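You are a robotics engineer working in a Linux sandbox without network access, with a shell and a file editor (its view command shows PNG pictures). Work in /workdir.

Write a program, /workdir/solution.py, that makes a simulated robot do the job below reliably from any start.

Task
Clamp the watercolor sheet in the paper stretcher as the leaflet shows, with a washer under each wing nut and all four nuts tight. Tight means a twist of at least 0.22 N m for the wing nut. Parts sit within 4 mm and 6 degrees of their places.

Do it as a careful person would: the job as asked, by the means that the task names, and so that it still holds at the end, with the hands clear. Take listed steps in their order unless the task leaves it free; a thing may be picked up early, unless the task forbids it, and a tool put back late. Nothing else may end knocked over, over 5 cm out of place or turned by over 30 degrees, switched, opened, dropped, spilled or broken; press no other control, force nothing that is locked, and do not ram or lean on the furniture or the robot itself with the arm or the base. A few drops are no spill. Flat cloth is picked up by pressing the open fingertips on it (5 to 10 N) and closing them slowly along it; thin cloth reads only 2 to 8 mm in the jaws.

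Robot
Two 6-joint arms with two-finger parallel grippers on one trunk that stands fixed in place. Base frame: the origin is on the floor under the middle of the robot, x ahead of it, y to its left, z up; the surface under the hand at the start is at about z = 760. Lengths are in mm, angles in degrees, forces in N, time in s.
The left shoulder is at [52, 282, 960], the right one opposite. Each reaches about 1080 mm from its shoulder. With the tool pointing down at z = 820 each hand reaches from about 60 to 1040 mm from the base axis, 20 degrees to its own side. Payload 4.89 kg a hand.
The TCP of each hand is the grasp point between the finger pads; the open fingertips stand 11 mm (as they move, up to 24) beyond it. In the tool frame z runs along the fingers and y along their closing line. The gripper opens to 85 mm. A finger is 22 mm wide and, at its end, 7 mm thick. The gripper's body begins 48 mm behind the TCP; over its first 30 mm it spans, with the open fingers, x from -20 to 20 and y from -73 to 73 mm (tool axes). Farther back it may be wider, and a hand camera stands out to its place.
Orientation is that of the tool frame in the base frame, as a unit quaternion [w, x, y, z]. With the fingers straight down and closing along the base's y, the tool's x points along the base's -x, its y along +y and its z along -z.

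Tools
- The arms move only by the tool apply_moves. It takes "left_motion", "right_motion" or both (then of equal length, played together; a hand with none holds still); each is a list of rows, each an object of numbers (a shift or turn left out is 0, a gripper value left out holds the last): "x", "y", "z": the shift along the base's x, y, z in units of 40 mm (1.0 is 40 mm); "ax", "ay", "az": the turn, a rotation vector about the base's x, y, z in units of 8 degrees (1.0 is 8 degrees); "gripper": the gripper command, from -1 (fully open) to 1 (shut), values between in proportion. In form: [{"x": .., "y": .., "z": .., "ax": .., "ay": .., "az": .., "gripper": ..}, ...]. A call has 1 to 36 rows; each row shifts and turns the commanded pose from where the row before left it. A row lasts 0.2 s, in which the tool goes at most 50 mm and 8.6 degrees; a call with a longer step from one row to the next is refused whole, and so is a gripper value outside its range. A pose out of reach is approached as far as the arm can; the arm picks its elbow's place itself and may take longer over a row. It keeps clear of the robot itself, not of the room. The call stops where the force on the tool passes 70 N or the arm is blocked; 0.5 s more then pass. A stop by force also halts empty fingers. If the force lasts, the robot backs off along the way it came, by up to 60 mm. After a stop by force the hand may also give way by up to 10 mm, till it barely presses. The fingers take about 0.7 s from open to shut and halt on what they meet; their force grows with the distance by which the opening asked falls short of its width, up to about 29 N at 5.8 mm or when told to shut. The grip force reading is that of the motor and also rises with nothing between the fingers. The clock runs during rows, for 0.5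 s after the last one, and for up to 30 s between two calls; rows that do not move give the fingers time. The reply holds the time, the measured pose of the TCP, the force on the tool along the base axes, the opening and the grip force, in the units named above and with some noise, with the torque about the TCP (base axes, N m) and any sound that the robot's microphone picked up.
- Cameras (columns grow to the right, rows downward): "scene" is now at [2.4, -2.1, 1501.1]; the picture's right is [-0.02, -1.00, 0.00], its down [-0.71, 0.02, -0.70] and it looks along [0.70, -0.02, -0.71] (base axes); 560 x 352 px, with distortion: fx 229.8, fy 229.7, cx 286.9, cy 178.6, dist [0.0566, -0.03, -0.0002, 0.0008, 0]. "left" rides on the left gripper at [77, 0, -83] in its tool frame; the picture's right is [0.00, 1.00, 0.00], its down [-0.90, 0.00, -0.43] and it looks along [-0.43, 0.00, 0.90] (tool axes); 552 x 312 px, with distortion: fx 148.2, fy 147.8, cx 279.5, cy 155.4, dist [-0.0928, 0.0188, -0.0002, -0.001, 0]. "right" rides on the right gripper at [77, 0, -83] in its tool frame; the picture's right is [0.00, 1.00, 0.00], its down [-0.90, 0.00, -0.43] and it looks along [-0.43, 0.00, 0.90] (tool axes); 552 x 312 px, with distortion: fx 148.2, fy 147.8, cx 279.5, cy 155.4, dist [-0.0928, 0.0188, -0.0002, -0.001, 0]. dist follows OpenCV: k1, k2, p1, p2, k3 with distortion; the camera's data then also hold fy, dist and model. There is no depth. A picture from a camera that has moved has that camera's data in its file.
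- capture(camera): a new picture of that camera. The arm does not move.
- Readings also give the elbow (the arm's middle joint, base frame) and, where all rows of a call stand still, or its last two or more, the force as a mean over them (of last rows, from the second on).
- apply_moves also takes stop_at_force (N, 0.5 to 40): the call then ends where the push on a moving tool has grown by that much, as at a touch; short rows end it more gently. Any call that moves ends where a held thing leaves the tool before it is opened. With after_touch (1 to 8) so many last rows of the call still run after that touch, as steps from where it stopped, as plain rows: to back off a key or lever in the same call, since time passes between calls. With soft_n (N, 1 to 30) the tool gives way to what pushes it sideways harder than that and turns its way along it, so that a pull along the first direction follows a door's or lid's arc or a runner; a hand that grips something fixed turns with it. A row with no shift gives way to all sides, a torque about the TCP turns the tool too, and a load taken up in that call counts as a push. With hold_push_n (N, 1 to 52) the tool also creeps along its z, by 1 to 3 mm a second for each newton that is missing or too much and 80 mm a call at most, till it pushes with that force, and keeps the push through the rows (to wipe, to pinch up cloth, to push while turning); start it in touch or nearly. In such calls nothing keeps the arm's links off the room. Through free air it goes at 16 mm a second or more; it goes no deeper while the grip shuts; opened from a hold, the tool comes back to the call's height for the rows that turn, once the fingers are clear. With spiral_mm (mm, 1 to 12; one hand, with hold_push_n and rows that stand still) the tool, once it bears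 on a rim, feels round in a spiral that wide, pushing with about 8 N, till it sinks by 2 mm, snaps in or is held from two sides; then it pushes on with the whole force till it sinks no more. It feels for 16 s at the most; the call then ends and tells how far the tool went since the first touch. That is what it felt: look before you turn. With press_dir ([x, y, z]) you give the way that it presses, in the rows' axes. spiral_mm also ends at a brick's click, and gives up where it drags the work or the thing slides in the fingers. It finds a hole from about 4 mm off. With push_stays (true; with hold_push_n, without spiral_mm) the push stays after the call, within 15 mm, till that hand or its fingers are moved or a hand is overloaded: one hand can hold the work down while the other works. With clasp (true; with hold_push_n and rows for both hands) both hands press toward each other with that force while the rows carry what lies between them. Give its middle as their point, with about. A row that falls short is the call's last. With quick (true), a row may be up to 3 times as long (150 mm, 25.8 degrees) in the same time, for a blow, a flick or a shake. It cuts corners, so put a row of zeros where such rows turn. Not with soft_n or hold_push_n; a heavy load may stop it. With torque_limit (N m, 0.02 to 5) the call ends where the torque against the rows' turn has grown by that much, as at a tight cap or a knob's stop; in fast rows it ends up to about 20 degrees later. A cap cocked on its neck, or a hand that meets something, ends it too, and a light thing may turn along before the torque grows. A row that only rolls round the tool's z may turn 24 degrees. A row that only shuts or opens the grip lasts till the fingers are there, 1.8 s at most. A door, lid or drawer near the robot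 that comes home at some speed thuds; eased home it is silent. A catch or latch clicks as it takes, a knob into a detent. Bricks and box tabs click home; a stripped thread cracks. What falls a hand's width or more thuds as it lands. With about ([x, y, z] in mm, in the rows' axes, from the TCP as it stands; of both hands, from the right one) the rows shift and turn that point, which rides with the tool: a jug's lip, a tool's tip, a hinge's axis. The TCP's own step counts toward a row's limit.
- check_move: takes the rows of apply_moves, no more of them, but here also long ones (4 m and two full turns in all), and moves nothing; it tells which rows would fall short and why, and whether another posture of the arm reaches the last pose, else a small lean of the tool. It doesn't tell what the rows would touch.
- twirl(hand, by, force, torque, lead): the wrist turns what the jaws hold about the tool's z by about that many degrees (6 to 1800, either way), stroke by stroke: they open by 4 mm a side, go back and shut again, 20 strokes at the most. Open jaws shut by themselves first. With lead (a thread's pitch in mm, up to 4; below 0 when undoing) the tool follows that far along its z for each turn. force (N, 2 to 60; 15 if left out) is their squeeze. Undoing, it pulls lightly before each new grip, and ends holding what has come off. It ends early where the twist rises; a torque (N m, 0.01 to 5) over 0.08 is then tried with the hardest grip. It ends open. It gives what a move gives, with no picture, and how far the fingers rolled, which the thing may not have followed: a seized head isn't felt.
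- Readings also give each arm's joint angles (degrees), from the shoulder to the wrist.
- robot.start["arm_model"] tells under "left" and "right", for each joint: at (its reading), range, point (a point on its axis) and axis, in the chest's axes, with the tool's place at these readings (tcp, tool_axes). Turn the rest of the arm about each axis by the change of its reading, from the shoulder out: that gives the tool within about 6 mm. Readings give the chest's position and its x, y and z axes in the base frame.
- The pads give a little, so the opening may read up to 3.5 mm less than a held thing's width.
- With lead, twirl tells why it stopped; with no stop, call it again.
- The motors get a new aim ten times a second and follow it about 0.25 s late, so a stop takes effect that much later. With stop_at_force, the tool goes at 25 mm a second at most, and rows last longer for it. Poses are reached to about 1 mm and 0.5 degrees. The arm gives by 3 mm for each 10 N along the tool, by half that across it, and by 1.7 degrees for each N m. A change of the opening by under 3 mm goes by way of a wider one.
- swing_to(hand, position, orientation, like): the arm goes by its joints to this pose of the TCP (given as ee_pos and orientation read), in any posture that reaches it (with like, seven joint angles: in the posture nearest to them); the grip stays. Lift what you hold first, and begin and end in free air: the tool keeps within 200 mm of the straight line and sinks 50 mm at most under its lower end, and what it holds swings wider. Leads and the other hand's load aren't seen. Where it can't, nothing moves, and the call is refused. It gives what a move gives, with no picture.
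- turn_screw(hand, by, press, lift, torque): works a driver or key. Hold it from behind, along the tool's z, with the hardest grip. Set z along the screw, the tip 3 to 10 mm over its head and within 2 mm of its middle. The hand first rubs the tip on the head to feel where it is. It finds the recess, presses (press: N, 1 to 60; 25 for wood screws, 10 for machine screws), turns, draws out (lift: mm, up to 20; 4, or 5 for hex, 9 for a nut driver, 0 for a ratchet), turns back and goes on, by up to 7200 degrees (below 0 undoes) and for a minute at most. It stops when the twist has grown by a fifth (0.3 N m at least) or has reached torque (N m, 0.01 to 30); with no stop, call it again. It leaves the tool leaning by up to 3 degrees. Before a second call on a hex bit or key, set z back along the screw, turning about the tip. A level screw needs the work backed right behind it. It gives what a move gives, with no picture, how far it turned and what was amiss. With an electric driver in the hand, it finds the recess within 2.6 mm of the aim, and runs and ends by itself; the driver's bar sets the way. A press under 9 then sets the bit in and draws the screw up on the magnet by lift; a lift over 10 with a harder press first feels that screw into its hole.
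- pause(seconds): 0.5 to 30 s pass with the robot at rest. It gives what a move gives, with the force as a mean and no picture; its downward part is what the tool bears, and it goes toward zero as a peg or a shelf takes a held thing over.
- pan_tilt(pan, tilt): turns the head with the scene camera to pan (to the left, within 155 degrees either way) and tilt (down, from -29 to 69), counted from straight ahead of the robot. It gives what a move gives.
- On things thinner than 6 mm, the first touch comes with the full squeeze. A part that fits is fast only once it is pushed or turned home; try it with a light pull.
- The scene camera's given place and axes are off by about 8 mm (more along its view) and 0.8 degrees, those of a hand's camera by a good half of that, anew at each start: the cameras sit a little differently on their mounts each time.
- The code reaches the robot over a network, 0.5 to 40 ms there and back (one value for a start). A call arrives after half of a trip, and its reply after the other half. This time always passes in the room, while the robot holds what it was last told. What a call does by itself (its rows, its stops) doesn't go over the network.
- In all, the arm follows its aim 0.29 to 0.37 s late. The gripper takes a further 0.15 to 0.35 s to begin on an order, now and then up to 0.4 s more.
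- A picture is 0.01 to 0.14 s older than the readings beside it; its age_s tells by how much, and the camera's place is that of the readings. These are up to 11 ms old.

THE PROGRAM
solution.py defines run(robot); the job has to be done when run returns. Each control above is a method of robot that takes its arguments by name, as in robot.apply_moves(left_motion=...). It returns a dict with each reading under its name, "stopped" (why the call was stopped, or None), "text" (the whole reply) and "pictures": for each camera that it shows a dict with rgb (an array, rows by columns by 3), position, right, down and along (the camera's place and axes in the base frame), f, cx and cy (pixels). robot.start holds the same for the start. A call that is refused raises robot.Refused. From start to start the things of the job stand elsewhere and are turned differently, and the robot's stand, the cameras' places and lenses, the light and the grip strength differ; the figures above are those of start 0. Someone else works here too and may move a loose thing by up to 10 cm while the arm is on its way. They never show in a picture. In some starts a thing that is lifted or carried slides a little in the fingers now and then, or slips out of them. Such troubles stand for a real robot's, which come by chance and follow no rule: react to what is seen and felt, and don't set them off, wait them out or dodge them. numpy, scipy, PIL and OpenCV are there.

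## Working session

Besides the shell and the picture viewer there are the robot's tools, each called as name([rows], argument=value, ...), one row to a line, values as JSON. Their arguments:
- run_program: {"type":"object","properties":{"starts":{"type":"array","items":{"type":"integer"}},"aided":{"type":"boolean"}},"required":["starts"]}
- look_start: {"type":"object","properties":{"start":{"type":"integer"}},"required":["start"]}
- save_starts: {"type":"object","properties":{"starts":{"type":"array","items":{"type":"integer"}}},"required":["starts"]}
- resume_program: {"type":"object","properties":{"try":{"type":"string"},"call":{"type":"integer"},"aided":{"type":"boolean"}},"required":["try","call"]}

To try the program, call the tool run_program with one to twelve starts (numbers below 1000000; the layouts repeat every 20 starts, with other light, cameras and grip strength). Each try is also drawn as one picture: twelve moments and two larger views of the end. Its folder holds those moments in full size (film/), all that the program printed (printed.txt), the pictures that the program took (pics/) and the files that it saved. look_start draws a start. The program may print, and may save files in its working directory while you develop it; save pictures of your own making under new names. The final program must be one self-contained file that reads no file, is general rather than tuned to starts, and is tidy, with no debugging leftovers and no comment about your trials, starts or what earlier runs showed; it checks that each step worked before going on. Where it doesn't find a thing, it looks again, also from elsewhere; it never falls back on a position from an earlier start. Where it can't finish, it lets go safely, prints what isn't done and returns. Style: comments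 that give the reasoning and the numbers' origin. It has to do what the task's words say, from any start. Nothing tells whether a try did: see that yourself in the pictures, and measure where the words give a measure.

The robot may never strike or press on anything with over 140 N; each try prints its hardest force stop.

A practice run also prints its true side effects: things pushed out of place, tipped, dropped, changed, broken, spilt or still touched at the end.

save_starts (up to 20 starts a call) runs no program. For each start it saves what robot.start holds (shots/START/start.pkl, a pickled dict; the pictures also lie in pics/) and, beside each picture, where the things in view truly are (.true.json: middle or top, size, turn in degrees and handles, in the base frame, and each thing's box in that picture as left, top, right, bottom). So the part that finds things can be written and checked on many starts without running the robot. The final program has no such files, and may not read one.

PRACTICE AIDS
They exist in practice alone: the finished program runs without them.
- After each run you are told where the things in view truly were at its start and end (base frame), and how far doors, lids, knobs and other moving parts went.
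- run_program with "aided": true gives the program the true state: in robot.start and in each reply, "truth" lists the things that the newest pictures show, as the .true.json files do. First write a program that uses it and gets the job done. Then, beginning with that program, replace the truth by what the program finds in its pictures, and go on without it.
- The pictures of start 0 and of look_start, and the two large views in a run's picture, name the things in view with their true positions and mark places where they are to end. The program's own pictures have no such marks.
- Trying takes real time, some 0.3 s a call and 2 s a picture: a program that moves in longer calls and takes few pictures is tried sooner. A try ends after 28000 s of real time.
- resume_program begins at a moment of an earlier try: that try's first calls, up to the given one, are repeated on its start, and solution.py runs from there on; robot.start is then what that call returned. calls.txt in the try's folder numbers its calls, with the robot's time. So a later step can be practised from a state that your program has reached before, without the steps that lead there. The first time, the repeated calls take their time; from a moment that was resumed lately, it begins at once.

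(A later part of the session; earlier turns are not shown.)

```bash
cd /workdir && cat src/d_motion.py src/e_place.py
```

```text
# ------------------------------------------------------------------------------------------
# Moving
# ------------------------------------------------------------------------------------------
STEP, SPIN = 45.0, 8.0          # per row, a little under the robot's 50 mm and 8.6 degrees
TRAVEL_Z = TABLE_Z + 108.0      # TCP height at which the tips and a held part clear a fitted nut
MAX_ROWS = 36
MARGIN = 15.0                   # so much of the arm's stretch is kept in reserve


class Unfinished(Exception):
    """A step cannot be done."""


class Setback(Exception):
    """A try at a step has failed; it has to begin again with a new look."""


def row(shift=(0, 0, 0), spin=(0, 0, 0)):
    """One row of apply_moves, whose units are 40 mm and 8 degrees."""
    values = np.r_[np.divide(shift, 40.0), np.divide(spin, 8.0)]
    return dict(zip(("x", "y", "z", "ax", "ay", "az"), map(float, values)))


def grip_row(opening):
    return {"gripper": float(1 - 2 * np.clip(opening / FULL_OPENING, 0, 1))}


def roll_rows(angle, step=22.5):
    """Rows that turn an upright tool about the vertical; such rows may be 24 degrees long."""
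    count = max(1, int(np.ceil(abs(angle) / step)))
    return [row(spin=UP * angle / count) for _ in range(count)]


def tool_yaw(pose):
    """The heading from the hand's camera to its fingers."""
    return heading(-pose.R[:, 0])


def rows_between(start, goal, step=STEP, count=1):
    shift, spin = goal.p - start.p, rotvec(goal.R @ start.R.T)
    count = max(count, int(np.ceil(max(np.linalg.norm(shift) / step, np.linalg.norm(spin) / SPIN))))
    return [row(shift / count, spin / count) for _ in range(count)]


def eye(place, yaw=0.0, tilt=0.0):
    """The tool pose that puts the hand's camera at a place; at tilt 25 it looks straight down."""
    R = downward(yaw, tilt)
    return Pose(place - R @ CAMERA_IN_TOOL, R)


class Rig:
    """The robot and its latest readings."""

    def __init__(self, robot):
        self.robot, self.state = robot, robot.start
        self.left, self.right = Hand(self, "left", 1), Hand(self, "right", -1)

    def call(self, control, **arguments):
        """Returns why the call was stopped, or None."""
        try:
            self.state = getattr(self.robot, control)(**arguments)
        except self.robot.Refused as refusal:
            raise Setback(f"{control} was refused: {refusal}")
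        return self.state["stopped"]

    def move_both(self, left, right):
        """Both hands go straight to their goals through free air."""
        count = max(len(rows_between(self.left.pose, left)), len(rows_between(self.right.pose, right)))
        self.call("apply_moves", left_motion=rows_between(self.left.pose, left, count=count),
                  right_motion=rows_between(self.right.pose, right, count=count))


class Hand:
    """One arm.  Every move starts from the measured pose, so errors do not add up."""

    def __init__(self, rig, name, side):
        self.rig, self.name, self.side = rig, name, side
        self.shoulder = vec(60, 420 * side, 960)        # where the arm's first two axes cross
        self.mount, self.cast = np.zeros(6), None
        self.load = None

    def reading(self, what):
        return np.array(self.rig.state[f"{self.name}_{what}"], float)

    @property
    def pose(self):
        return Pose(self.reading("ee_pos"), Rotation.from_quat(np.roll(self.reading("orientation"), -1)).as_matrix())

    @property
    def opening(self):
        return float(self.reading("grip_width"))

    def bearing(self, place):
        """The heading of the arm's plane, which passes 134 mm beside the wrist.

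        With the fingers down it is also the tool's yaw in the middle of the wrist's 350 degrees.
        """
        out = place - self.shoulder
        return heading(out) + self.side * np.degrees(np.arcsin(134 / max(np.hypot(*out[:2]), 134)))

    def spare(self, pose):
        """How much farther the arm could stretch at this pose; the lengths are those of its arm_model."""
        wrist = pose(-242 * UP)
        across = toward(self.bearing(wrist) + 90)
        span = wrist + 100 * unit(np.cross(across, pose.R[:, 2])) - self.shoulder
        return 817 - np.linalg.norm(span - across * (span @ across))

    def reaches(self, place):
        return self.spare(Pose((*place[:2], TRAVEL_Z), downward())) >= MARGIN

    def within_reach(self, pose):
        """The pose, drawn toward the shoulder as far as is needed."""
        while self.spare(pose) < MARGIN:
            pose = pose.moved(5 * unit(self.shoulder - pose.p))
        return pose

    def wound(self, pose):
        """The tool's yaw, counted so that it does not jump within the wrist's range."""
        return self.bearing(pose.p) + wrap(tool_yaw(pose) - self.bearing(pose.p))

    @property
    def roll_left(self):
        """How far the upright tool may still turn clockwise, with 25 degrees to spare."""
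        return self.wound(self.pose) - self.bearing(self.pose.p) + 150

    def look(self):
        picture = self.rig.robot.capture(camera=self.name)["pictures"][self.name]
        return View(picture, self.mount, self.cast, self.pose, self.opening)

    def play(self, rows, **options):
        for first in range(0, len(rows), MAX_ROWS):
            motion = {f"{self.name}_motion": rows[first:first + MAX_ROWS]}
            stopped = self.rig.call("apply_moves", **motion, **options)
            if stopped:
                return stopped
        return None

    def move(self, *goals, step=STEP, opening=None, **options):
        poses = [self.pose, *goals]
        rows = [r for a, b in zip(poses, poses[1:]) for r in rows_between(a, b, step)]
        if opening is not None:
            rows[0].update(grip_row(opening))
        return self.play(rows, **options)

    def shift(self, by, **options):
        return self.move(self.pose.moved(by), **options)

    def grip(self, opening):
        self.play([grip_row(opening)])

    def lift(self):
        """The upward force on the tool as a mean over a second, which leaves 0.3 N of noise."""
        self.play([row()] * 6)
        return self.reading("force")[2]

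    def go(self, *goals, **options):
        """A move through free air, which has to arrive with whatever is held."""
        stopped = self.move(*goals, **options)
        if stopped:
            raise Setback(f"the {self.name} hand was stopped: {stopped}")
        if np.linalg.norm(self.pose.p - goals[-1].p) > 25:
            raise Setback(f"the {self.name} hand cannot reach {goals[-1].p.round()}")
        if self.load and not self.holding:
            raise Setback(f"the {self.load.shape.name} has slipped out of the fingers")

    @property
    def holding(self):
        return self.load is not None and self.opening > 0.6 * self.load.width

    def travel(self, goal, opening=None):
        """Up, across and down, so that nothing on the table is in the way."""
        if self.pose.p[2] < TRAVEL_Z - 3:
            self.go(self.pose.moved(UP * (TRAVEL_Z - self.pose.p[2])))
        here, over = self.pose, goal.moved(UP * max(0.0, TRAVEL_Z - goal.p[2]))
        first, last = self.wound(here), self.wound(goal)
        parts = int(abs(last - first) // 140) + 1       # the short way round might pass the wrist's stop
        way = [Pose(here.p + (over.p - here.p) * k / parts, downward(first + (last - first) * k / parts))
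               for k in range(1, parts)]
        self.go(*way, over, *[goal] * int(goal.p[2] < TRAVEL_Z), opening=opening)

    def settle(self, goal, point=(0, 0, 0)):
        """Corrects the few millimetres by which a long move ends off, for a point that rides with the tool.

        The arm reaches poses in steps of about 1 mm and 0.6 degrees; less than half a step is left alone.
        """
        for _ in range(5):
            here = self.pose
            spin = rotvec(goal.R @ here.R.T)
            spin *= np.abs(spin) > 0.35
            shift = goal(point) - here.moved(0, spin)(point)
            shift *= np.abs(shift) > (0.6, 0.6, 1.0)
            if not (spin.any() or shift.any()):
                return
            count = max(3, len(rows_between(here, here.moved(shift, spin), 10)))
            stopped = self.play([row(shift / count, spin / count) for _ in range(count)], stop_at_force=6)
            if stopped:
                raise Setback(f"the {self.name} hand was stopped: {stopped}")
        if np.linalg.norm(shift) > 3 or np.linalg.norm(spin) > 4:
            raise Setback(f"the {self.name} hand cannot reach {goal.p.round()}")

    def look_from(self, place, yaw=0.0, tilt=0.0, opening=None):
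        self.travel(self.within_reach(eye(place, yaw, tilt)), opening)
        return self.look()


# ------------------------------------------------------------------------------------------
# The workplace: what is where
# ------------------------------------------------------------------------------------------
TABLE_LEVELS = TABLE_Z + np.array([0.0, BOARD_HEIGHT, PEG_HEIGHT])     # what a small part may lie on
STRETCHER_LEVELS = TABLE_Z + np.array([SHEET_TOP, FRAME_TOP])

# Camera places (from the middle of the sheet's board), yaws and tilts.  They differ widely in yaw
# and tilt because the cameras are calibrated on them.
SURVEY = {"left": [((-70, 40, 240), 0, 0), ((-20, 30, 200), 80, 15), ((-20, 190, 200), -80, 0),
                   ((-90, 110, 150), 0, -25), ((-40, 0, 210), 0, 10)],
          "right": [((-70, -480, 250), 0, 10), ((-70, -740, 250), 0, 10), ((-30, -790, 210), 80, 15),
                    ((-30, -660, 210), -80, 0), ((-100, -760, 150), 0, -25)]}
CLOTH_YS = {"left": (-220, 330), "right": (-950, -390)}
SEARCH_YS = {"left": (-100, 120), "right": (-320, -540, -760)}


class Workplace:
    """Knows the table, the stretcher and the loose parts, and looks again when they are not where they were."""

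    def __init__(self, robot):
        self.rig = Rig(robot)
        self.left, self.right = self.rig.left, self.rig.right
        self.origin = self.base = None
        self.measured_by = None         # the hand whose camera has seen the stretcher since it was last touched
        self.fitted = []                # (shape, pose in the stretcher's frame)
        self.fallen = {}
        self.seen = {shape: [] for shape in (SHEET, SHORT_BAR, LONG_BAR, WASHER, NUT)}

    def first_views(self):
        yield from (View(self.rig.robot.start["pictures"][name]) for name in ("scene", "left"))
        for y, tilt in ((350, 0), (500, -10), (150, -10)):
            yield self.left.look_from(vec(520, y, 1120), 0, tilt)

    def survey(self):
        """Finds the sheet, which tells how the table is laid out, then calibrates and looks around."""
        sheets = (find_sheet([view], (400, 1050, -100, 750), TABLE_Z + REST_HEIGHT) for view in self.first_views())
        sheet = next((s for s in sheets if s is not None), None)
        if sheet is None:
            raise Unfinished("the sheet was not found")
        self.origin = origin = vec(sheet.p[0] - 36, sheet.p[1], TABLE_Z)
        views = {self.left: [], self.right: []}
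        for stations in zip(SURVEY["left"], SURVEY["right"]):
            self.rig.move_both(*(eye(origin + place, yaw, tilt) for place, yaw, tilt in stations))
            for hand in views:
                views[hand].append(hand.look())
        for hand in views:
            area = (origin[0] - 170, origin[0] + 130, *(origin[1] + CLOTH_YS[hand.name]))
            hand.mount, _, error = calibrate(views[hand], area, TABLE_Z, False)
            print(hand.name, hand.mount, error)  #D
            hand.cast = np.median([v.cast for v in views[hand]], 0)
            for view in views[hand]:
                view.cast = hand.cast
                view.set_mount(hand.mount)
        self.base = flat(origin - (0, 300, 0), 90)
        self.base = self.find_base(views[self.right][0]) or self.base
        self.seen[SHEET] = [sheet]
        self.seen[WASHER] = sorted(find_washers(views[self.left][:1], self.strip(-200, 200), TABLE_Z + PEG_HEIGHT)[:4],
                                   key=lambda p: p.p[1])
        for shape, pose in find_bars(views[self.right], self.strip(-1020, -150), TABLE_Z):
            self.seen[shape].append(pose)
        self.seen[NUT] = distinct(brass_spots(views[self.right], self.strip(-1020, -150), TABLE_Z))[:5]
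        print("base", self.base.p, self.base.yaw, {s.name: [p.p.round() for p in v] for s, v in self.seen.items()})  #D

    def strip(self, y_from, y_to):
        """The table from its front edge to the leaflet."""
        return self.origin[0] - 220, self.origin[0] + 180, self.origin[1] + y_from, self.origin[1] + y_to

    def park(self, hand):
        rest = eye(self.origin + (-70, 200 if hand is self.left else -760, 230))
        if np.linalg.norm(hand.pose.p - rest.p) > 20:
            hand.travel(rest, FULL_OPENING)

    def use(self, hand):
        """Gets the other hand out of this one's way."""
        self.park(self.left if hand is self.right else self.right)
        return hand

    def hand_for(self, place, target=None):
        """The hand on a part's side; on the stretcher, the other if only that can take it to its target."""
        y = place[1] - self.origin[1]
        hand, other = (self.left, self.right) if y > -160 else (self.right, self.left)
        if -480 < y < -120 and target is not None and not (hand.reaches(place) and hand.reaches(target)):
            hand = other if other.reaches(place) and other.reaches(target) else hand
        return self.use(hand)

    def cover(self, base):
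        return [(shape, base * seat) for shape, seat in self.fitted]

    def refit_base(self, start, view, freedom, reaches):
        """The stretcher by its rim, or by the frame once the four bars hide most of that."""
        framed = sum(shape in (SHORT_BAR, LONG_BAR) for shape, _ in self.fitted) == 4
        hidden = [] if framed else self.cover(start)
        hidden += [(hand.load.shape, hand.pose * hand.load.held) for hand in (self.left, self.right) if hand.load]
        return fit(FRAME if framed else BASE, start, [view], freedom, reaches, hidden=hidden)

    def find_base(self, view):
        """Where it was, or else wherever wood shows: all over it, beside the sheet, or with the bars."""
        def refined(start, far=True):
            start = self.refit_base(start, view, ON_LEVEL, (8, 6, 4)) if far else start
            pose = self.refit_base(start, view, ON_LEVEL, (4, 2, 1.5))
            rim = view.project(outline(BASE, pose, view)[0])
            pose.quality *= ramp(sample(view.clear, rim[None]).mean(), 0.3, 0.7)     # one edge alone proves nothing
            return pose

        poses = [refined(self.base, far=False), refined(self.base)]
        if best_of(poses, 0.6) is None:
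            for border in (np.inf, 12, 38):
                starts = patches([view], "wood", self.strip(-620, 20), TABLE_Z + SHEET_TOP, *BASE_SIZE[:2], 2, border)
                poses += [refined(facing(p.moved(-UP * SHEET_TOP), self.base.yaw)) for p in starts]
        print("  base fits", [(p.p[:2], round(p.yaw, 2), round(p.quality, 2)) for p in sorted(poses, key=lambda p: -p.quality)[:2]])  #D
        return best_of(poses, 0.45)

    def see_base(self, hand):
        """Measures the stretcher from above, its length across the picture.  Returns the view.

        The camera stands 40 mm short of the middle, so that the fingers hide none of the studs.
        """
        for short, height in ((40, 260), (40, 260), (70, 340), (20, 220)):
            yaw = facing(self.base * flat((0, 0, 0), 90), 45 * hand.side).yaw
            view = hand.look_from(self.base(UP * height) - short * toward(yaw), yaw)
            base = self.find_base(view)
            if base is not None:
                stayed = apart(base.p, self.base.p) < 35 and abs(wrap(base.yaw - self.base.yaw)) < 25
                self.base = base
                if stayed:
                    self.measured_by = hand
                    return view
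        raise Setback("the stretcher was not found")

    def know_base(self, hand):
        if self.measured_by is not hand:
            self.see_base(hand)

    def is_fitted(self, shape, pose):
        """A nut on any stud may be fast there, so it never counts as loose."""
        if shape is NUT:
            return any(apart(self.base((*stud, 0)), pose.p) < 6 for stud in STUDS)
        return any(s is shape and apart(where.p, pose.p) < 10 for s, where in self.cover(self.base))

    def levels(self, place):
        on_stretcher = (np.abs(self.base.inverse()(place)[:2]) < np.divide(BASE_SIZE[:2], 2)).all()
        return STRETCHER_LEVELS if on_stretcher else TABLE_LEVELS

    def on_level(self, pose):
        """An upright part's pose, its height taken from the surface that it stands on."""
        level = min(self.levels(pose.p), key=lambda z: abs(z - pose.p[2]))
        return flat((*pose.p[:2], level if abs(level - pose.p[2]) < 4.5 else pose.p[2]), pose.yaw)

    def spot(self, shape, view):
        """Rough poses of the parts of one kind in a view, with how likely each is to be a loose one."""
        y = view.camera.p[1] - self.origin[1]
        area = self.strip(y - 280, y + 280)
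        if shape is SHEET:
            found = [(p.quality, p) for p in [find_sheet([view], area, TABLE_Z + REST_HEIGHT)] if p is not None]
        elif shape is NUT:
            found = [(p.contrast, p) for p in brass_spots([view], area, TABLE_Z)]
        elif shape is WASHER:
            found = [(p.quality, p) for p in find_washers([view], area, TABLE_Z + PEG_HEIGHT)]
        else:
            found = [(p.quality + p.holes, p) for s, p in find_bars([view], area, TABLE_Z) if s is shape]
        fitted = np.zeros(view.rgb.shape[:2], np.uint8)
        for other, where in self.cover(self.base)[1:]:          # all but the sheet
            fitted |= view.paint(other.solids, where, 4)
        return [(score * (1 - 0.7 * sample(fitted, view.project(p.p)[None, None]).item()), p) for score, p in found]

    def expect(self, shape, pose, dropped=False):
        """Notes where to look first for a part.  One that fell may have bounced, so it is looked for from above."""
        if dropped:
            self.fallen[shape] = vec(*pose.p[:2], TABLE_Z)
        else:
            self.seen[shape].insert(0, pose)

    def guesses(self, shape):
        """Where a loose part may be: where one fell or was seen, then what new pictures of the table show."""
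        if shape in self.fallen:
            place = self.fallen.pop(shape)
            view = self.hand_for(place).look_from(place + (-40, 0, 240), 0, 0, FULL_OPENING)
            yield from self.likeliest(shape, [(score - apart(p.p, place) / 400, p) for score, p in self.spot(shape, view)], 2)
        while self.seen[shape]:
            yield self.seen[shape].pop(0)
        hands = (self.left, self.right) if shape in (SHEET, WASHER) else (self.right, self.left)
        for x, yaw in ((-50, 0), (-10, 70)):
            for hand in hands:
                self.use(hand)
                found = []
                for y in SEARCH_YS[hand.name]:
                    view = hand.look_from(self.origin + (x, y - yaw * hand.side, 240), yaw * hand.side, 10, FULL_OPENING)
                    found += self.spot(shape, view)
                yield from self.likeliest(shape, found, 4)

    def likeliest(self, shape, found, count):
        return distinct(p for _, p in sorted(found, key=lambda f: -f[0]) if not self.is_fitted(shape, p))[:count]

    def locate(self, shape, target=None):
        """The hand to use and the exact pose of a loose part, from close pictures by that hand."""
        inspect = {SHEET: self.inspect_sheet, WASHER: self.inspect_washer, NUT: self.inspect_nut}
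        for guess in self.guesses(shape):
            hand = self.use(self.left) if shape is SHEET else self.hand_for(guess.p, target)
            try:
                pose = inspect.get(shape, self.inspect_bar)(hand, shape, guess)
            except Setback:
                continue
            print("locate", shape.name, guess.p, "->", pose and (pose.p, round(pose.yaw, 1), round(lean(pose.R[:, 2]), 1)))  #D
            if pose is not None and not self.is_fitted(shape, pose):
                self.expect(shape, pose)        # till it is in the hand
                return hand, pose
        raise Unfinished(f"no loose {shape.name} was found")

    def inspect_sheet(self, hand, shape, guess):
        views = [hand.look_from(guess.p + (-40, y, 200), 0, 10, FULL_OPENING) for y in (-40, 90)]
        return find_sheet(views, around(guess.p, 260), guess.p[2])

    def inspect_bar(self, hand, shape, guess):
        start = facing(flat(guess.p, guess.yaw), 0)
        aside = start.R[:, 1] * (-1 if start.R[0, 1] > 0 else 1)       # toward the robot, off the leaflet
        views = [hand.look_from(start((-55, 0, 140)) + 120 * aside, start.yaw, 0, 40),
                 hand.look_from(start((-55, 0, 170)), start.yaw)]
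        pose = fit_bar(shape, start, views)
        level = fit(shape, flat(pose.p, pose.yaw), views, (5, 5, 5, 0, 0, 5))
        print("  bar", round(pose.quality, 2), round(pose.holes, 2), round(level.quality, 2), rotvec(start.R.T @ pose.R))  #D
        pose = level if level.quality > pose.quality - 0.04 else pose
        return pose if pose.quality > 0.4 and pose.holes > 0.25 else None

    def inspect_washer(self, hand, shape, guess):
        views = [hand.look_from(guess.p + (-20, y, 150), 0, 0, 32) for y in (-60, 0)]
        near = find_washers(views[1:], around(guess.p, 50), guess.p[2])
        if not near:
            return None
        start = min(near, key=lambda p: apart(p.p, guess.p))
        ray = (start.p - views[1].camera.p) / (start.p - views[1].camera.p)[2]
        pose = best_of([fit(shape, start.moved(ray * (z - start.p[2])), views, (5, 5, 5, 0, 0, 0), (3, 2, 1.5))
                        for z in self.levels(start.p)], 0.5)
        print("  washer", pose and (pose.p, pose.quality))  #D
        return pose and fit(shape, self.on_level(pose), views, (3, 3, 0, 0, 0, 0), (2, 1.5))

    def nut_views(self, hand, place):
        return [hand.look_from(place + (-20, y, 150), 0, 0, 20) for y in (-90, 90, 0)]

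    def inspect_nut(self, hand, shape, guess):
        views = self.nut_views(hand, guess.p)
        pose = find_nut(views, guess.p, TABLE_Z)
        print("  nut", pose and (pose.p, round(pose.quality, 2), lean(pose.R[:, 2])))  #D
        if pose is None:
            return None
        # A free fit's lean is unsure by 10 degrees, so the nut stands unless that fits clearly worse.
        upright = fit_nut([self.on_level(pose)], views, 1, (3, 3, 0, 0, 0, 5))
        return upright if upright.quality > pose.quality - 0.08 else pose
```

```bash
cd /workdir && sed -n 1,290p src/f_job.py
```

```text
# ------------------------------------------------------------------------------------------
# The job
# ------------------------------------------------------------------------------------------
PINCH = 14.0                    # how far the fingertips reach over the sheet's edge
NUT_TIPS = HUB_HEIGHT + 1.5     # the fingertips' height on a nut: on its wings, clear of the hub
WING_WIDTH = 3.6
CLEAR_OF_WINGS = 52.0           # the wings span 34 mm, and the nut may stand a little off the tool's axis
LEAD_IN = 0.7                   # half of the 1.4 mm that a nut sinks when its hole finds the stud
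SNUG = 0.16                     # N m: over the 0.08 that a free nut takes
TIGHT = 0.31                    # N m: over the 0.22 asked by three times the sensor's noise
TRIES = 7


def pinch_axes(pitch):
    """Tool axes for a level edge: fingers one above the other, pointing along x and down by pitch."""
    return turn((0, pitch, 0)) @ np.array([[0, 0, 1], [-1, 0, 0], [0, -1, 0]], float)


def from_above(tips, opening, tilt=0.0):
    """The tool in a part's frame, closing along the part's y with its fingertips at this point."""
    return Pose(tips, downward(0, tilt)) * Pose(-UP * fingertip(opening))


NUT_GRASP = from_above(UP * NUT_TIPS, WING_WIDTH)


class Load:
    """What a hand holds: its pose in the tool's frame, and the way back to where it was taken."""

    def __init__(self, shape, held, taken_at, width, opening):
        self.shape, self.held, self.width, self.opening = shape, held, width, opening
        self.way = [taken_at]
        self.on_stud = False


class Job(Workplace):
    def persist(self, step, *arguments):
        """Tries a step again after a slip or a miss."""
        for attempt in range(TRIES):
            try:
                return step(*arguments, attempt)
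            except Setback as setback:
                print("SETBACK", setback)  #D
                reason = setback
                self.let_go()
        raise Unfinished(reason)

    def let_go(self):
        """Puts what is still held back where it was taken, and raises the hands."""
        self.measured_by = None
        for hand in (self.left, self.right):
            try:
                if hand.holding and (not hand.load.on_stud or self.draw_off(hand)):
                    self.put_back(hand)
            except Setback:
                if hand.holding:
                    hand.shift(UP * (TABLE_Z - hand.pose.p[2]), step=4, stop_at_force=4)
            if hand.load:
                self.expect(hand.load.shape, hand.pose * hand.load.held, dropped=not hand.holding)
                self.release(hand)
            if hand.pose.p[2] < TRAVEL_Z - 3:
                hand.shift(-25 * hand.pose.R[:, 2], step=8)
                hand.shift(UP * max(0.0, TRAVEL_Z - hand.pose.p[2]))

    def put_back(self, hand):
        taken_at, *way = hand.load.way
        if hand.load.shape is SHEET:        # it has to leave the studs the way it came
            for pose in way[::-1]:
                hand.go(pose, step=15)
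        else:
            hand.travel(taken_at.moved(UP * 25))
        hand.move(taken_at, step=4, stop_at_force=5)

    def draw_off(self, hand):
        """Lifts the load off its stud, unless it is fast there and the stretcher would come along.

        A corner of the stretcher weighs 2.5 N or more, a bar under 0.7 N.
        """
        for rise in (4, 14):
            hand.shift(UP * rise, step=2)
            if hand.lift() < -1.8:
                hand.shift(-UP * (rise + 2), step=2, stop_at_force=5)
                return False
        hand.load.on_stud = False
        return True

    def release(self, hand):
        opening, hand.load = hand.load.opening, None
        hand.grip(opening)

    def take(self, hand, shape, pose, goal, width, opening, slack):
        """Grips a part with the tool at `goal`, after a last look at whether it is still there.

        The fingers may land on something beside the part, up to `slack` short of the goal.
        """
        hand.travel(goal * Pose(-UP * 30), opening)
        again = fit(shape, pose, [hand.look()], (3, 3, 0.5, 0, 0, 3), (4, 2, 1.5))
        print("take", shape.name, again.p - pose.p, round(again.quality, 2))  #D
        if again.quality < 0.25 or apart(again.p, pose.p) > 3:
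            raise Setback(f"the {shape.name} has been moved")
        hand.settle(goal * Pose(-UP * 14))
        if hand.move(goal, step=4, stop_at_force=5):
            hand.shift(UP * 1.0)
            if lean(-goal.R[:, 2]) > 15 and opening > width + 8:     # the lower finger has met the table
                hand.grip(width + 4)
                if hand.move(goal, step=2, stop_at_force=5):
                    hand.shift(UP * 1.0)
        elif shape is NUT:                  # it will be turned about the tool's axis
            hand.settle(goal)
        if np.linalg.norm(hand.pose.p - goal.p) > slack:
            raise Setback(f"the fingers do not get down beside the {shape.name}")
        hand.grip(0)
        if not 0.6 * width < hand.opening < width + 3:
            hand.grip(opening)
            raise Setback(f"the fingers did not get hold of the {shape.name}")
        # The pads centre the part between them and square it up; along them it stays as it lay.
        held = Pose((hand.pose.inverse() * pose).p * (1, 0, 1), goal.R.T @ pose.R)
        hand.load = Load(shape, held, hand.pose, width, opening)
        self.seen[shape].pop(0)
        hand.go(hand.pose.moved(UP * 25), step=10)

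    # ---------------------------------------------------------------------------- the sheet
    def lay_sheet(self, attempt):
        """The left hand pinches an edge; the right one's camera watches from above the stretcher."""
        hand, sheet = self.locate(SHEET)
        if apart(sheet.p, self.base.p) < 250:
            self.park(hand)
        self.see_base(self.right)
        if not self.sheet_is_on(sheet):
            # x runs from the pinched edge into the sheet, and across the stretcher from the left.
            across = flat((0, 0, 0), 90 * (abs(wrap(self.base.yaw, 180)) < 45))
            self.pinch_sheet(hand, facing(sheet * across, -45) * across.inverse(), across)
            self.hang_sheet(hand, across)
            self.park(hand)
            view = self.see_base(self.right)
            sheet = fit(SHEET, self.base * Pose(UP * BASE_SIZE[2]), [view], (5, 5, 5, 3, 3, 3), (6, 4, 2, 1.5))
            self.expect(SHEET, sheet)
            if sheet.quality < 0.4 or not self.sheet_is_on(sheet):
                raise Setback("the sheet does not lie flat on the stretcher")
        self.fitted.append((SHEET, Pose(UP * BASE_SIZE[2])))

    def sheet_is_on(self, sheet):
        holes = (self.base.inverse() * facing(sheet, self.base.yaw))(np.c_[STUDS, np.zeros(4)])
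        print("  holes", np.abs(holes[:, :2] - STUDS).max().round(1), holes[:, 2], round(sheet.quality, 2))  #D
        return np.abs(holes[:, :2] - STUDS).max() < 5 and holes[:, 2].max() < BASE_SIZE[2] + 12

    def pinch_sheet(self, hand, sheet, across):
        """Takes the edge that overhangs the rest.  The tool must point down by 36 degrees to clear the table."""
        half = np.abs(across.R[:, 0]) @ SHEET_SIZE / 2
        edge = flat((sheet * across)((PINCH / 2 - half, 0, 0.4)), (sheet * across).yaw)

        def pinching(pitch):
            return edge * Pose(R=pinch_axes(pitch)) * Pose(-UP * (fingertip(0) - PINCH / 2))

        grasp = pinching(36).moved(UP * 1.0)
        hand.travel(grasp.moved(-40 * grasp.R[:, 2] + 20 * UP), 14)
        again = fit(SHEET, sheet, [hand.look()], (3, 3, 1, 0, 0, 2), (6, 4, 2, 1.5))
        print("take sheet", again.p - sheet.p, round(again.quality, 2))  #D
        if again.quality < 0.3 or apart(again.p, sheet.p) > 4:
            raise Setback("the sheet has been moved")
        hand.settle(grasp.moved(-25 * grasp.R[:, 2]))
        hand.move(grasp, stop_at_force=5)
        if np.linalg.norm(hand.pose.p - grasp.p) > 5:
            raise Setback("the lower finger does not get under the sheet")
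        hand.grip(0)
        if hand.opening < 0.5:
            hand.grip(14)
            raise Setback("the fingers did not get hold of the sheet")
        # The sheet lies flat between the pads as soon as it is off its rest.
        held = pinching(0).inverse() * edge * Pose((half - PINCH / 2, 0, -0.4))
        hand.load = Load(SHEET, held * across.inverse(), hand.pose, SHEET_SIZE[2], 16)
        self.seen[SHEET].pop(0)
        for pitch, height, step in ((30, 30, 8), (15, 90, 20)):
            hand.load.way.append(pinching(pitch).moved(UP * height))
            hand.go(hand.load.way[-1], step=step)

    def hang_sheet(self, hand, across):
        """Hooks the far holes over their studs, then lowers the near ones over theirs."""
        load, base = hand.load, facing(self.base * across, -90)
        half, stud = np.abs(across.R[:, 0]) @ SHEET_SIZE / 2, np.abs(across.R[:2, 0]) @ STUDS[0]
        held, pinch = load.held * across, Pose((PINCH / 2 - half, 0, 0))
        self.measured_by = None

        def measured(expected, freedom):
            """The pads fix the sheet's plane, but it may have turned or slid between them."""
            view = self.right.look()
            starts = [expected * pinch * flat((0, 0, 0), yaw) * pinch.inverse() for yaw in (0, -8, 8)]
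            pose = best_of([fit(SHEET, p * across.inverse(), [view], freedom, (10, 6, 4, 2, 1.5), p.R)
                            for p in starts], 0.0)
            print("  sheet", round(pose.quality, 2), round(pose.holes, 2), base.inverse()(pose.p), rotvec(base.R.T @ pose.R @ across.R))  #D
            if pose.quality < 0.3:
                raise Setback("the sheet is not where the hand should have it")
            return pose * across

        def carrying(height):
            """The tool with the sheet's far end down by 16 degrees, its far holes this high over the studs."""
            return base * Pose((stud, 0, STUD_TOP + height), turn((0, 16, 0))) * Pose((-stud, 0, 0)) * held.inverse()

        def lying(pitch, back):
            """The sheet with its far edge on the base, drawn back so that the near holes meet their studs."""
            return base * Pose((half - back, 0, BASE_SIZE[2] - 1), turn((0, pitch, 0))) * Pose((-half, 0, 0))

        def prying(pitch, back):
            """The tool for that pose of the sheet, at 34 degrees so that its body clears the table."""
            return lying(pitch, back) * pinch * Pose(R=turn((0, 34 - pitch, 0))) * pinch.inverse() * held.inverse()

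        load.way.append(carrying(18))
        hand.go(carrying(18), step=25)
        for attempt in range(4):
            for height in (8, 4):
                held = hand.pose.inverse() * measured(hand.pose * held, (6, 6, 1.5, 0.5, 0.7, 4))
                hand.settle(carrying(height), held((stud, 0, 0)))
            hooked = carrying(BASE_SIZE[2] - STUD_TOP + 2.5)
            hand.move(hooked, step=5, stop_at_force=3)
            far_holes = base.inverse()(measured(hand.pose * held, (6, 6, 5, 1, 4, 4))((stud, 0, 0)))
            print("  far holes", far_holes, hand.pose.p[2] - hooked.p[2])  #D
            if far_holes[2] < BASE_SIZE[2] + 14 and hand.pose.p[2] < hooked.p[2] + 10:
                break
            hand.go(carrying(12), step=8)
        else:
            raise Setback("the sheet's far holes do not go over their studs")

        over = np.degrees(np.arcsin((STUD_TOP - BASE_SIZE[2] + 5) / (half + stud)))
        low = np.degrees(np.arcsin(15 / (2 * half - PINCH)))     # room for the lower finger
        load.way += [hooked, prying(16, 0)]
        hand.go(prying(16, 0), prying(over, 2.5), step=4)
        for along, beside in ((0, 0), (0, 0), (-2, 0), (2, 0), (0, 1.5), (0, -1.5)):
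            near_holes = base.inverse()(measured(lying(over, 2.5), (4, 4, 1.5, 0.5, 1, 2))((-stud, 0, 0)))
            beside += (hand.pose.p - prying(over, 2.5).p) @ base.R[:, 1] - near_holes[1]
            aside = base.R @ (along, beside, 0)
            hand.settle(prying(over, 2.5).moved(aside), held(pinch.p))
            down = prying(low, 3).moved(aside)
            hand.move(prying((over + low) / 2, 3).moved(aside), down, step=2, stop_at_force=5)
            print("  near holes", near_holes, aside, hand.pose.p[2] - down.p[2])  #D
            if hand.pose.p[2] < down.p[2] + 6:
                self.release(hand)
                hand.shift(-25 * base.R[:, 0], step=8)
                return
            hand.go(prying(over, 2.5).moved(aside), step=4)
        raise Setback("the sheet's near holes do not go over their studs")

    # ------------------------------------------------------------- bars, washers and nuts
    def grasp_for(self, hand, pose, seat, tips, width):
        """The tool's pose on a part: upright, or leaning as little as it takes to reach both places."""
        def spare(grasp):
            return min(hand.spare((where * grasp).moved(UP * 55)) for where in (pose, self.base * seat))

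        grasps = [from_above(tips, width, tilt) for tilt in (0, -10, 10, -20, 20)]
        return pose * max(grasps, key=lambda grasp: min(spare(grasp), MARGIN))

    def in_hand(self, hand, view):
        """A bar's pose in the fingers is plain to see; they hide too much of a nut."""
        load = hand.load
        if load.shape.holes:
            starts = [hand.pose * load.held * Pose((x, 0, 0), turn((0, pitch, 0)))
                      for x, pitch in ((0, 0), (0, -8), (0, 8), (-10, 0), (10, 0))]
            poses = [fit(load.shape, p, [view], (10, 1, 1, 0, 5, 0.5), (6, 4, 2, 1.5), p.R) for p in starts]
            pose = max(poses, key=lambda p: p.quality + 0.2 * p.holes + 0.03 * (p is poses[0]))
            if pose.quality < 0.4:
                raise Setback(f"the {load.shape.name} does not sit well in the fingers")
            now = hand.pose.inverse() * pose
            print("  held", round(pose.quality, 2), now.p - load.held.p, rotvec(now.R @ load.held.R.T))  #D
            load.held = now

    def to_stud(self, hand, seat, mouth, depth):
        """Carries the load over its stud or studs and lowers it till it touches; short of `depth`, it feels round.

        `seat` is its place in the stretcher's frame and `mouth` the height of its hole's lower end.
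        Returns the tool's height with that end level with the studs' tips.
        """
        load = hand.load

        def goal(height):
            return (self.base * seat).moved(UP * (STUD_TOP - mouth - seat.p[2] + height)) * load.held.inverse()

        for _ in range(2):
            self.know_base(hand)
            self.measured_by = None
            hand.travel(goal(30))
            view = hand.look()
            self.in_hand(hand, view)
            base = self.refit_base(self.base, view, (3, 3, 0, 0, 0, 1), (4, 2, 1.5))
            print("  hover base", round(base.quality, 2), (base.p - self.base.p)[:2], round(base.yaw - self.base.yaw, 2))  #D
            if base.quality > 0.3 and apart(base.p, self.base.p) < 2.5:     # nobody has moved it
                self.base = flat((base.p + self.base.p) / 2, self.base.yaw)
                break
        hand.go(goal(8), stop_at_force=6)
        hand.settle(goal(3), load.held.p)
```

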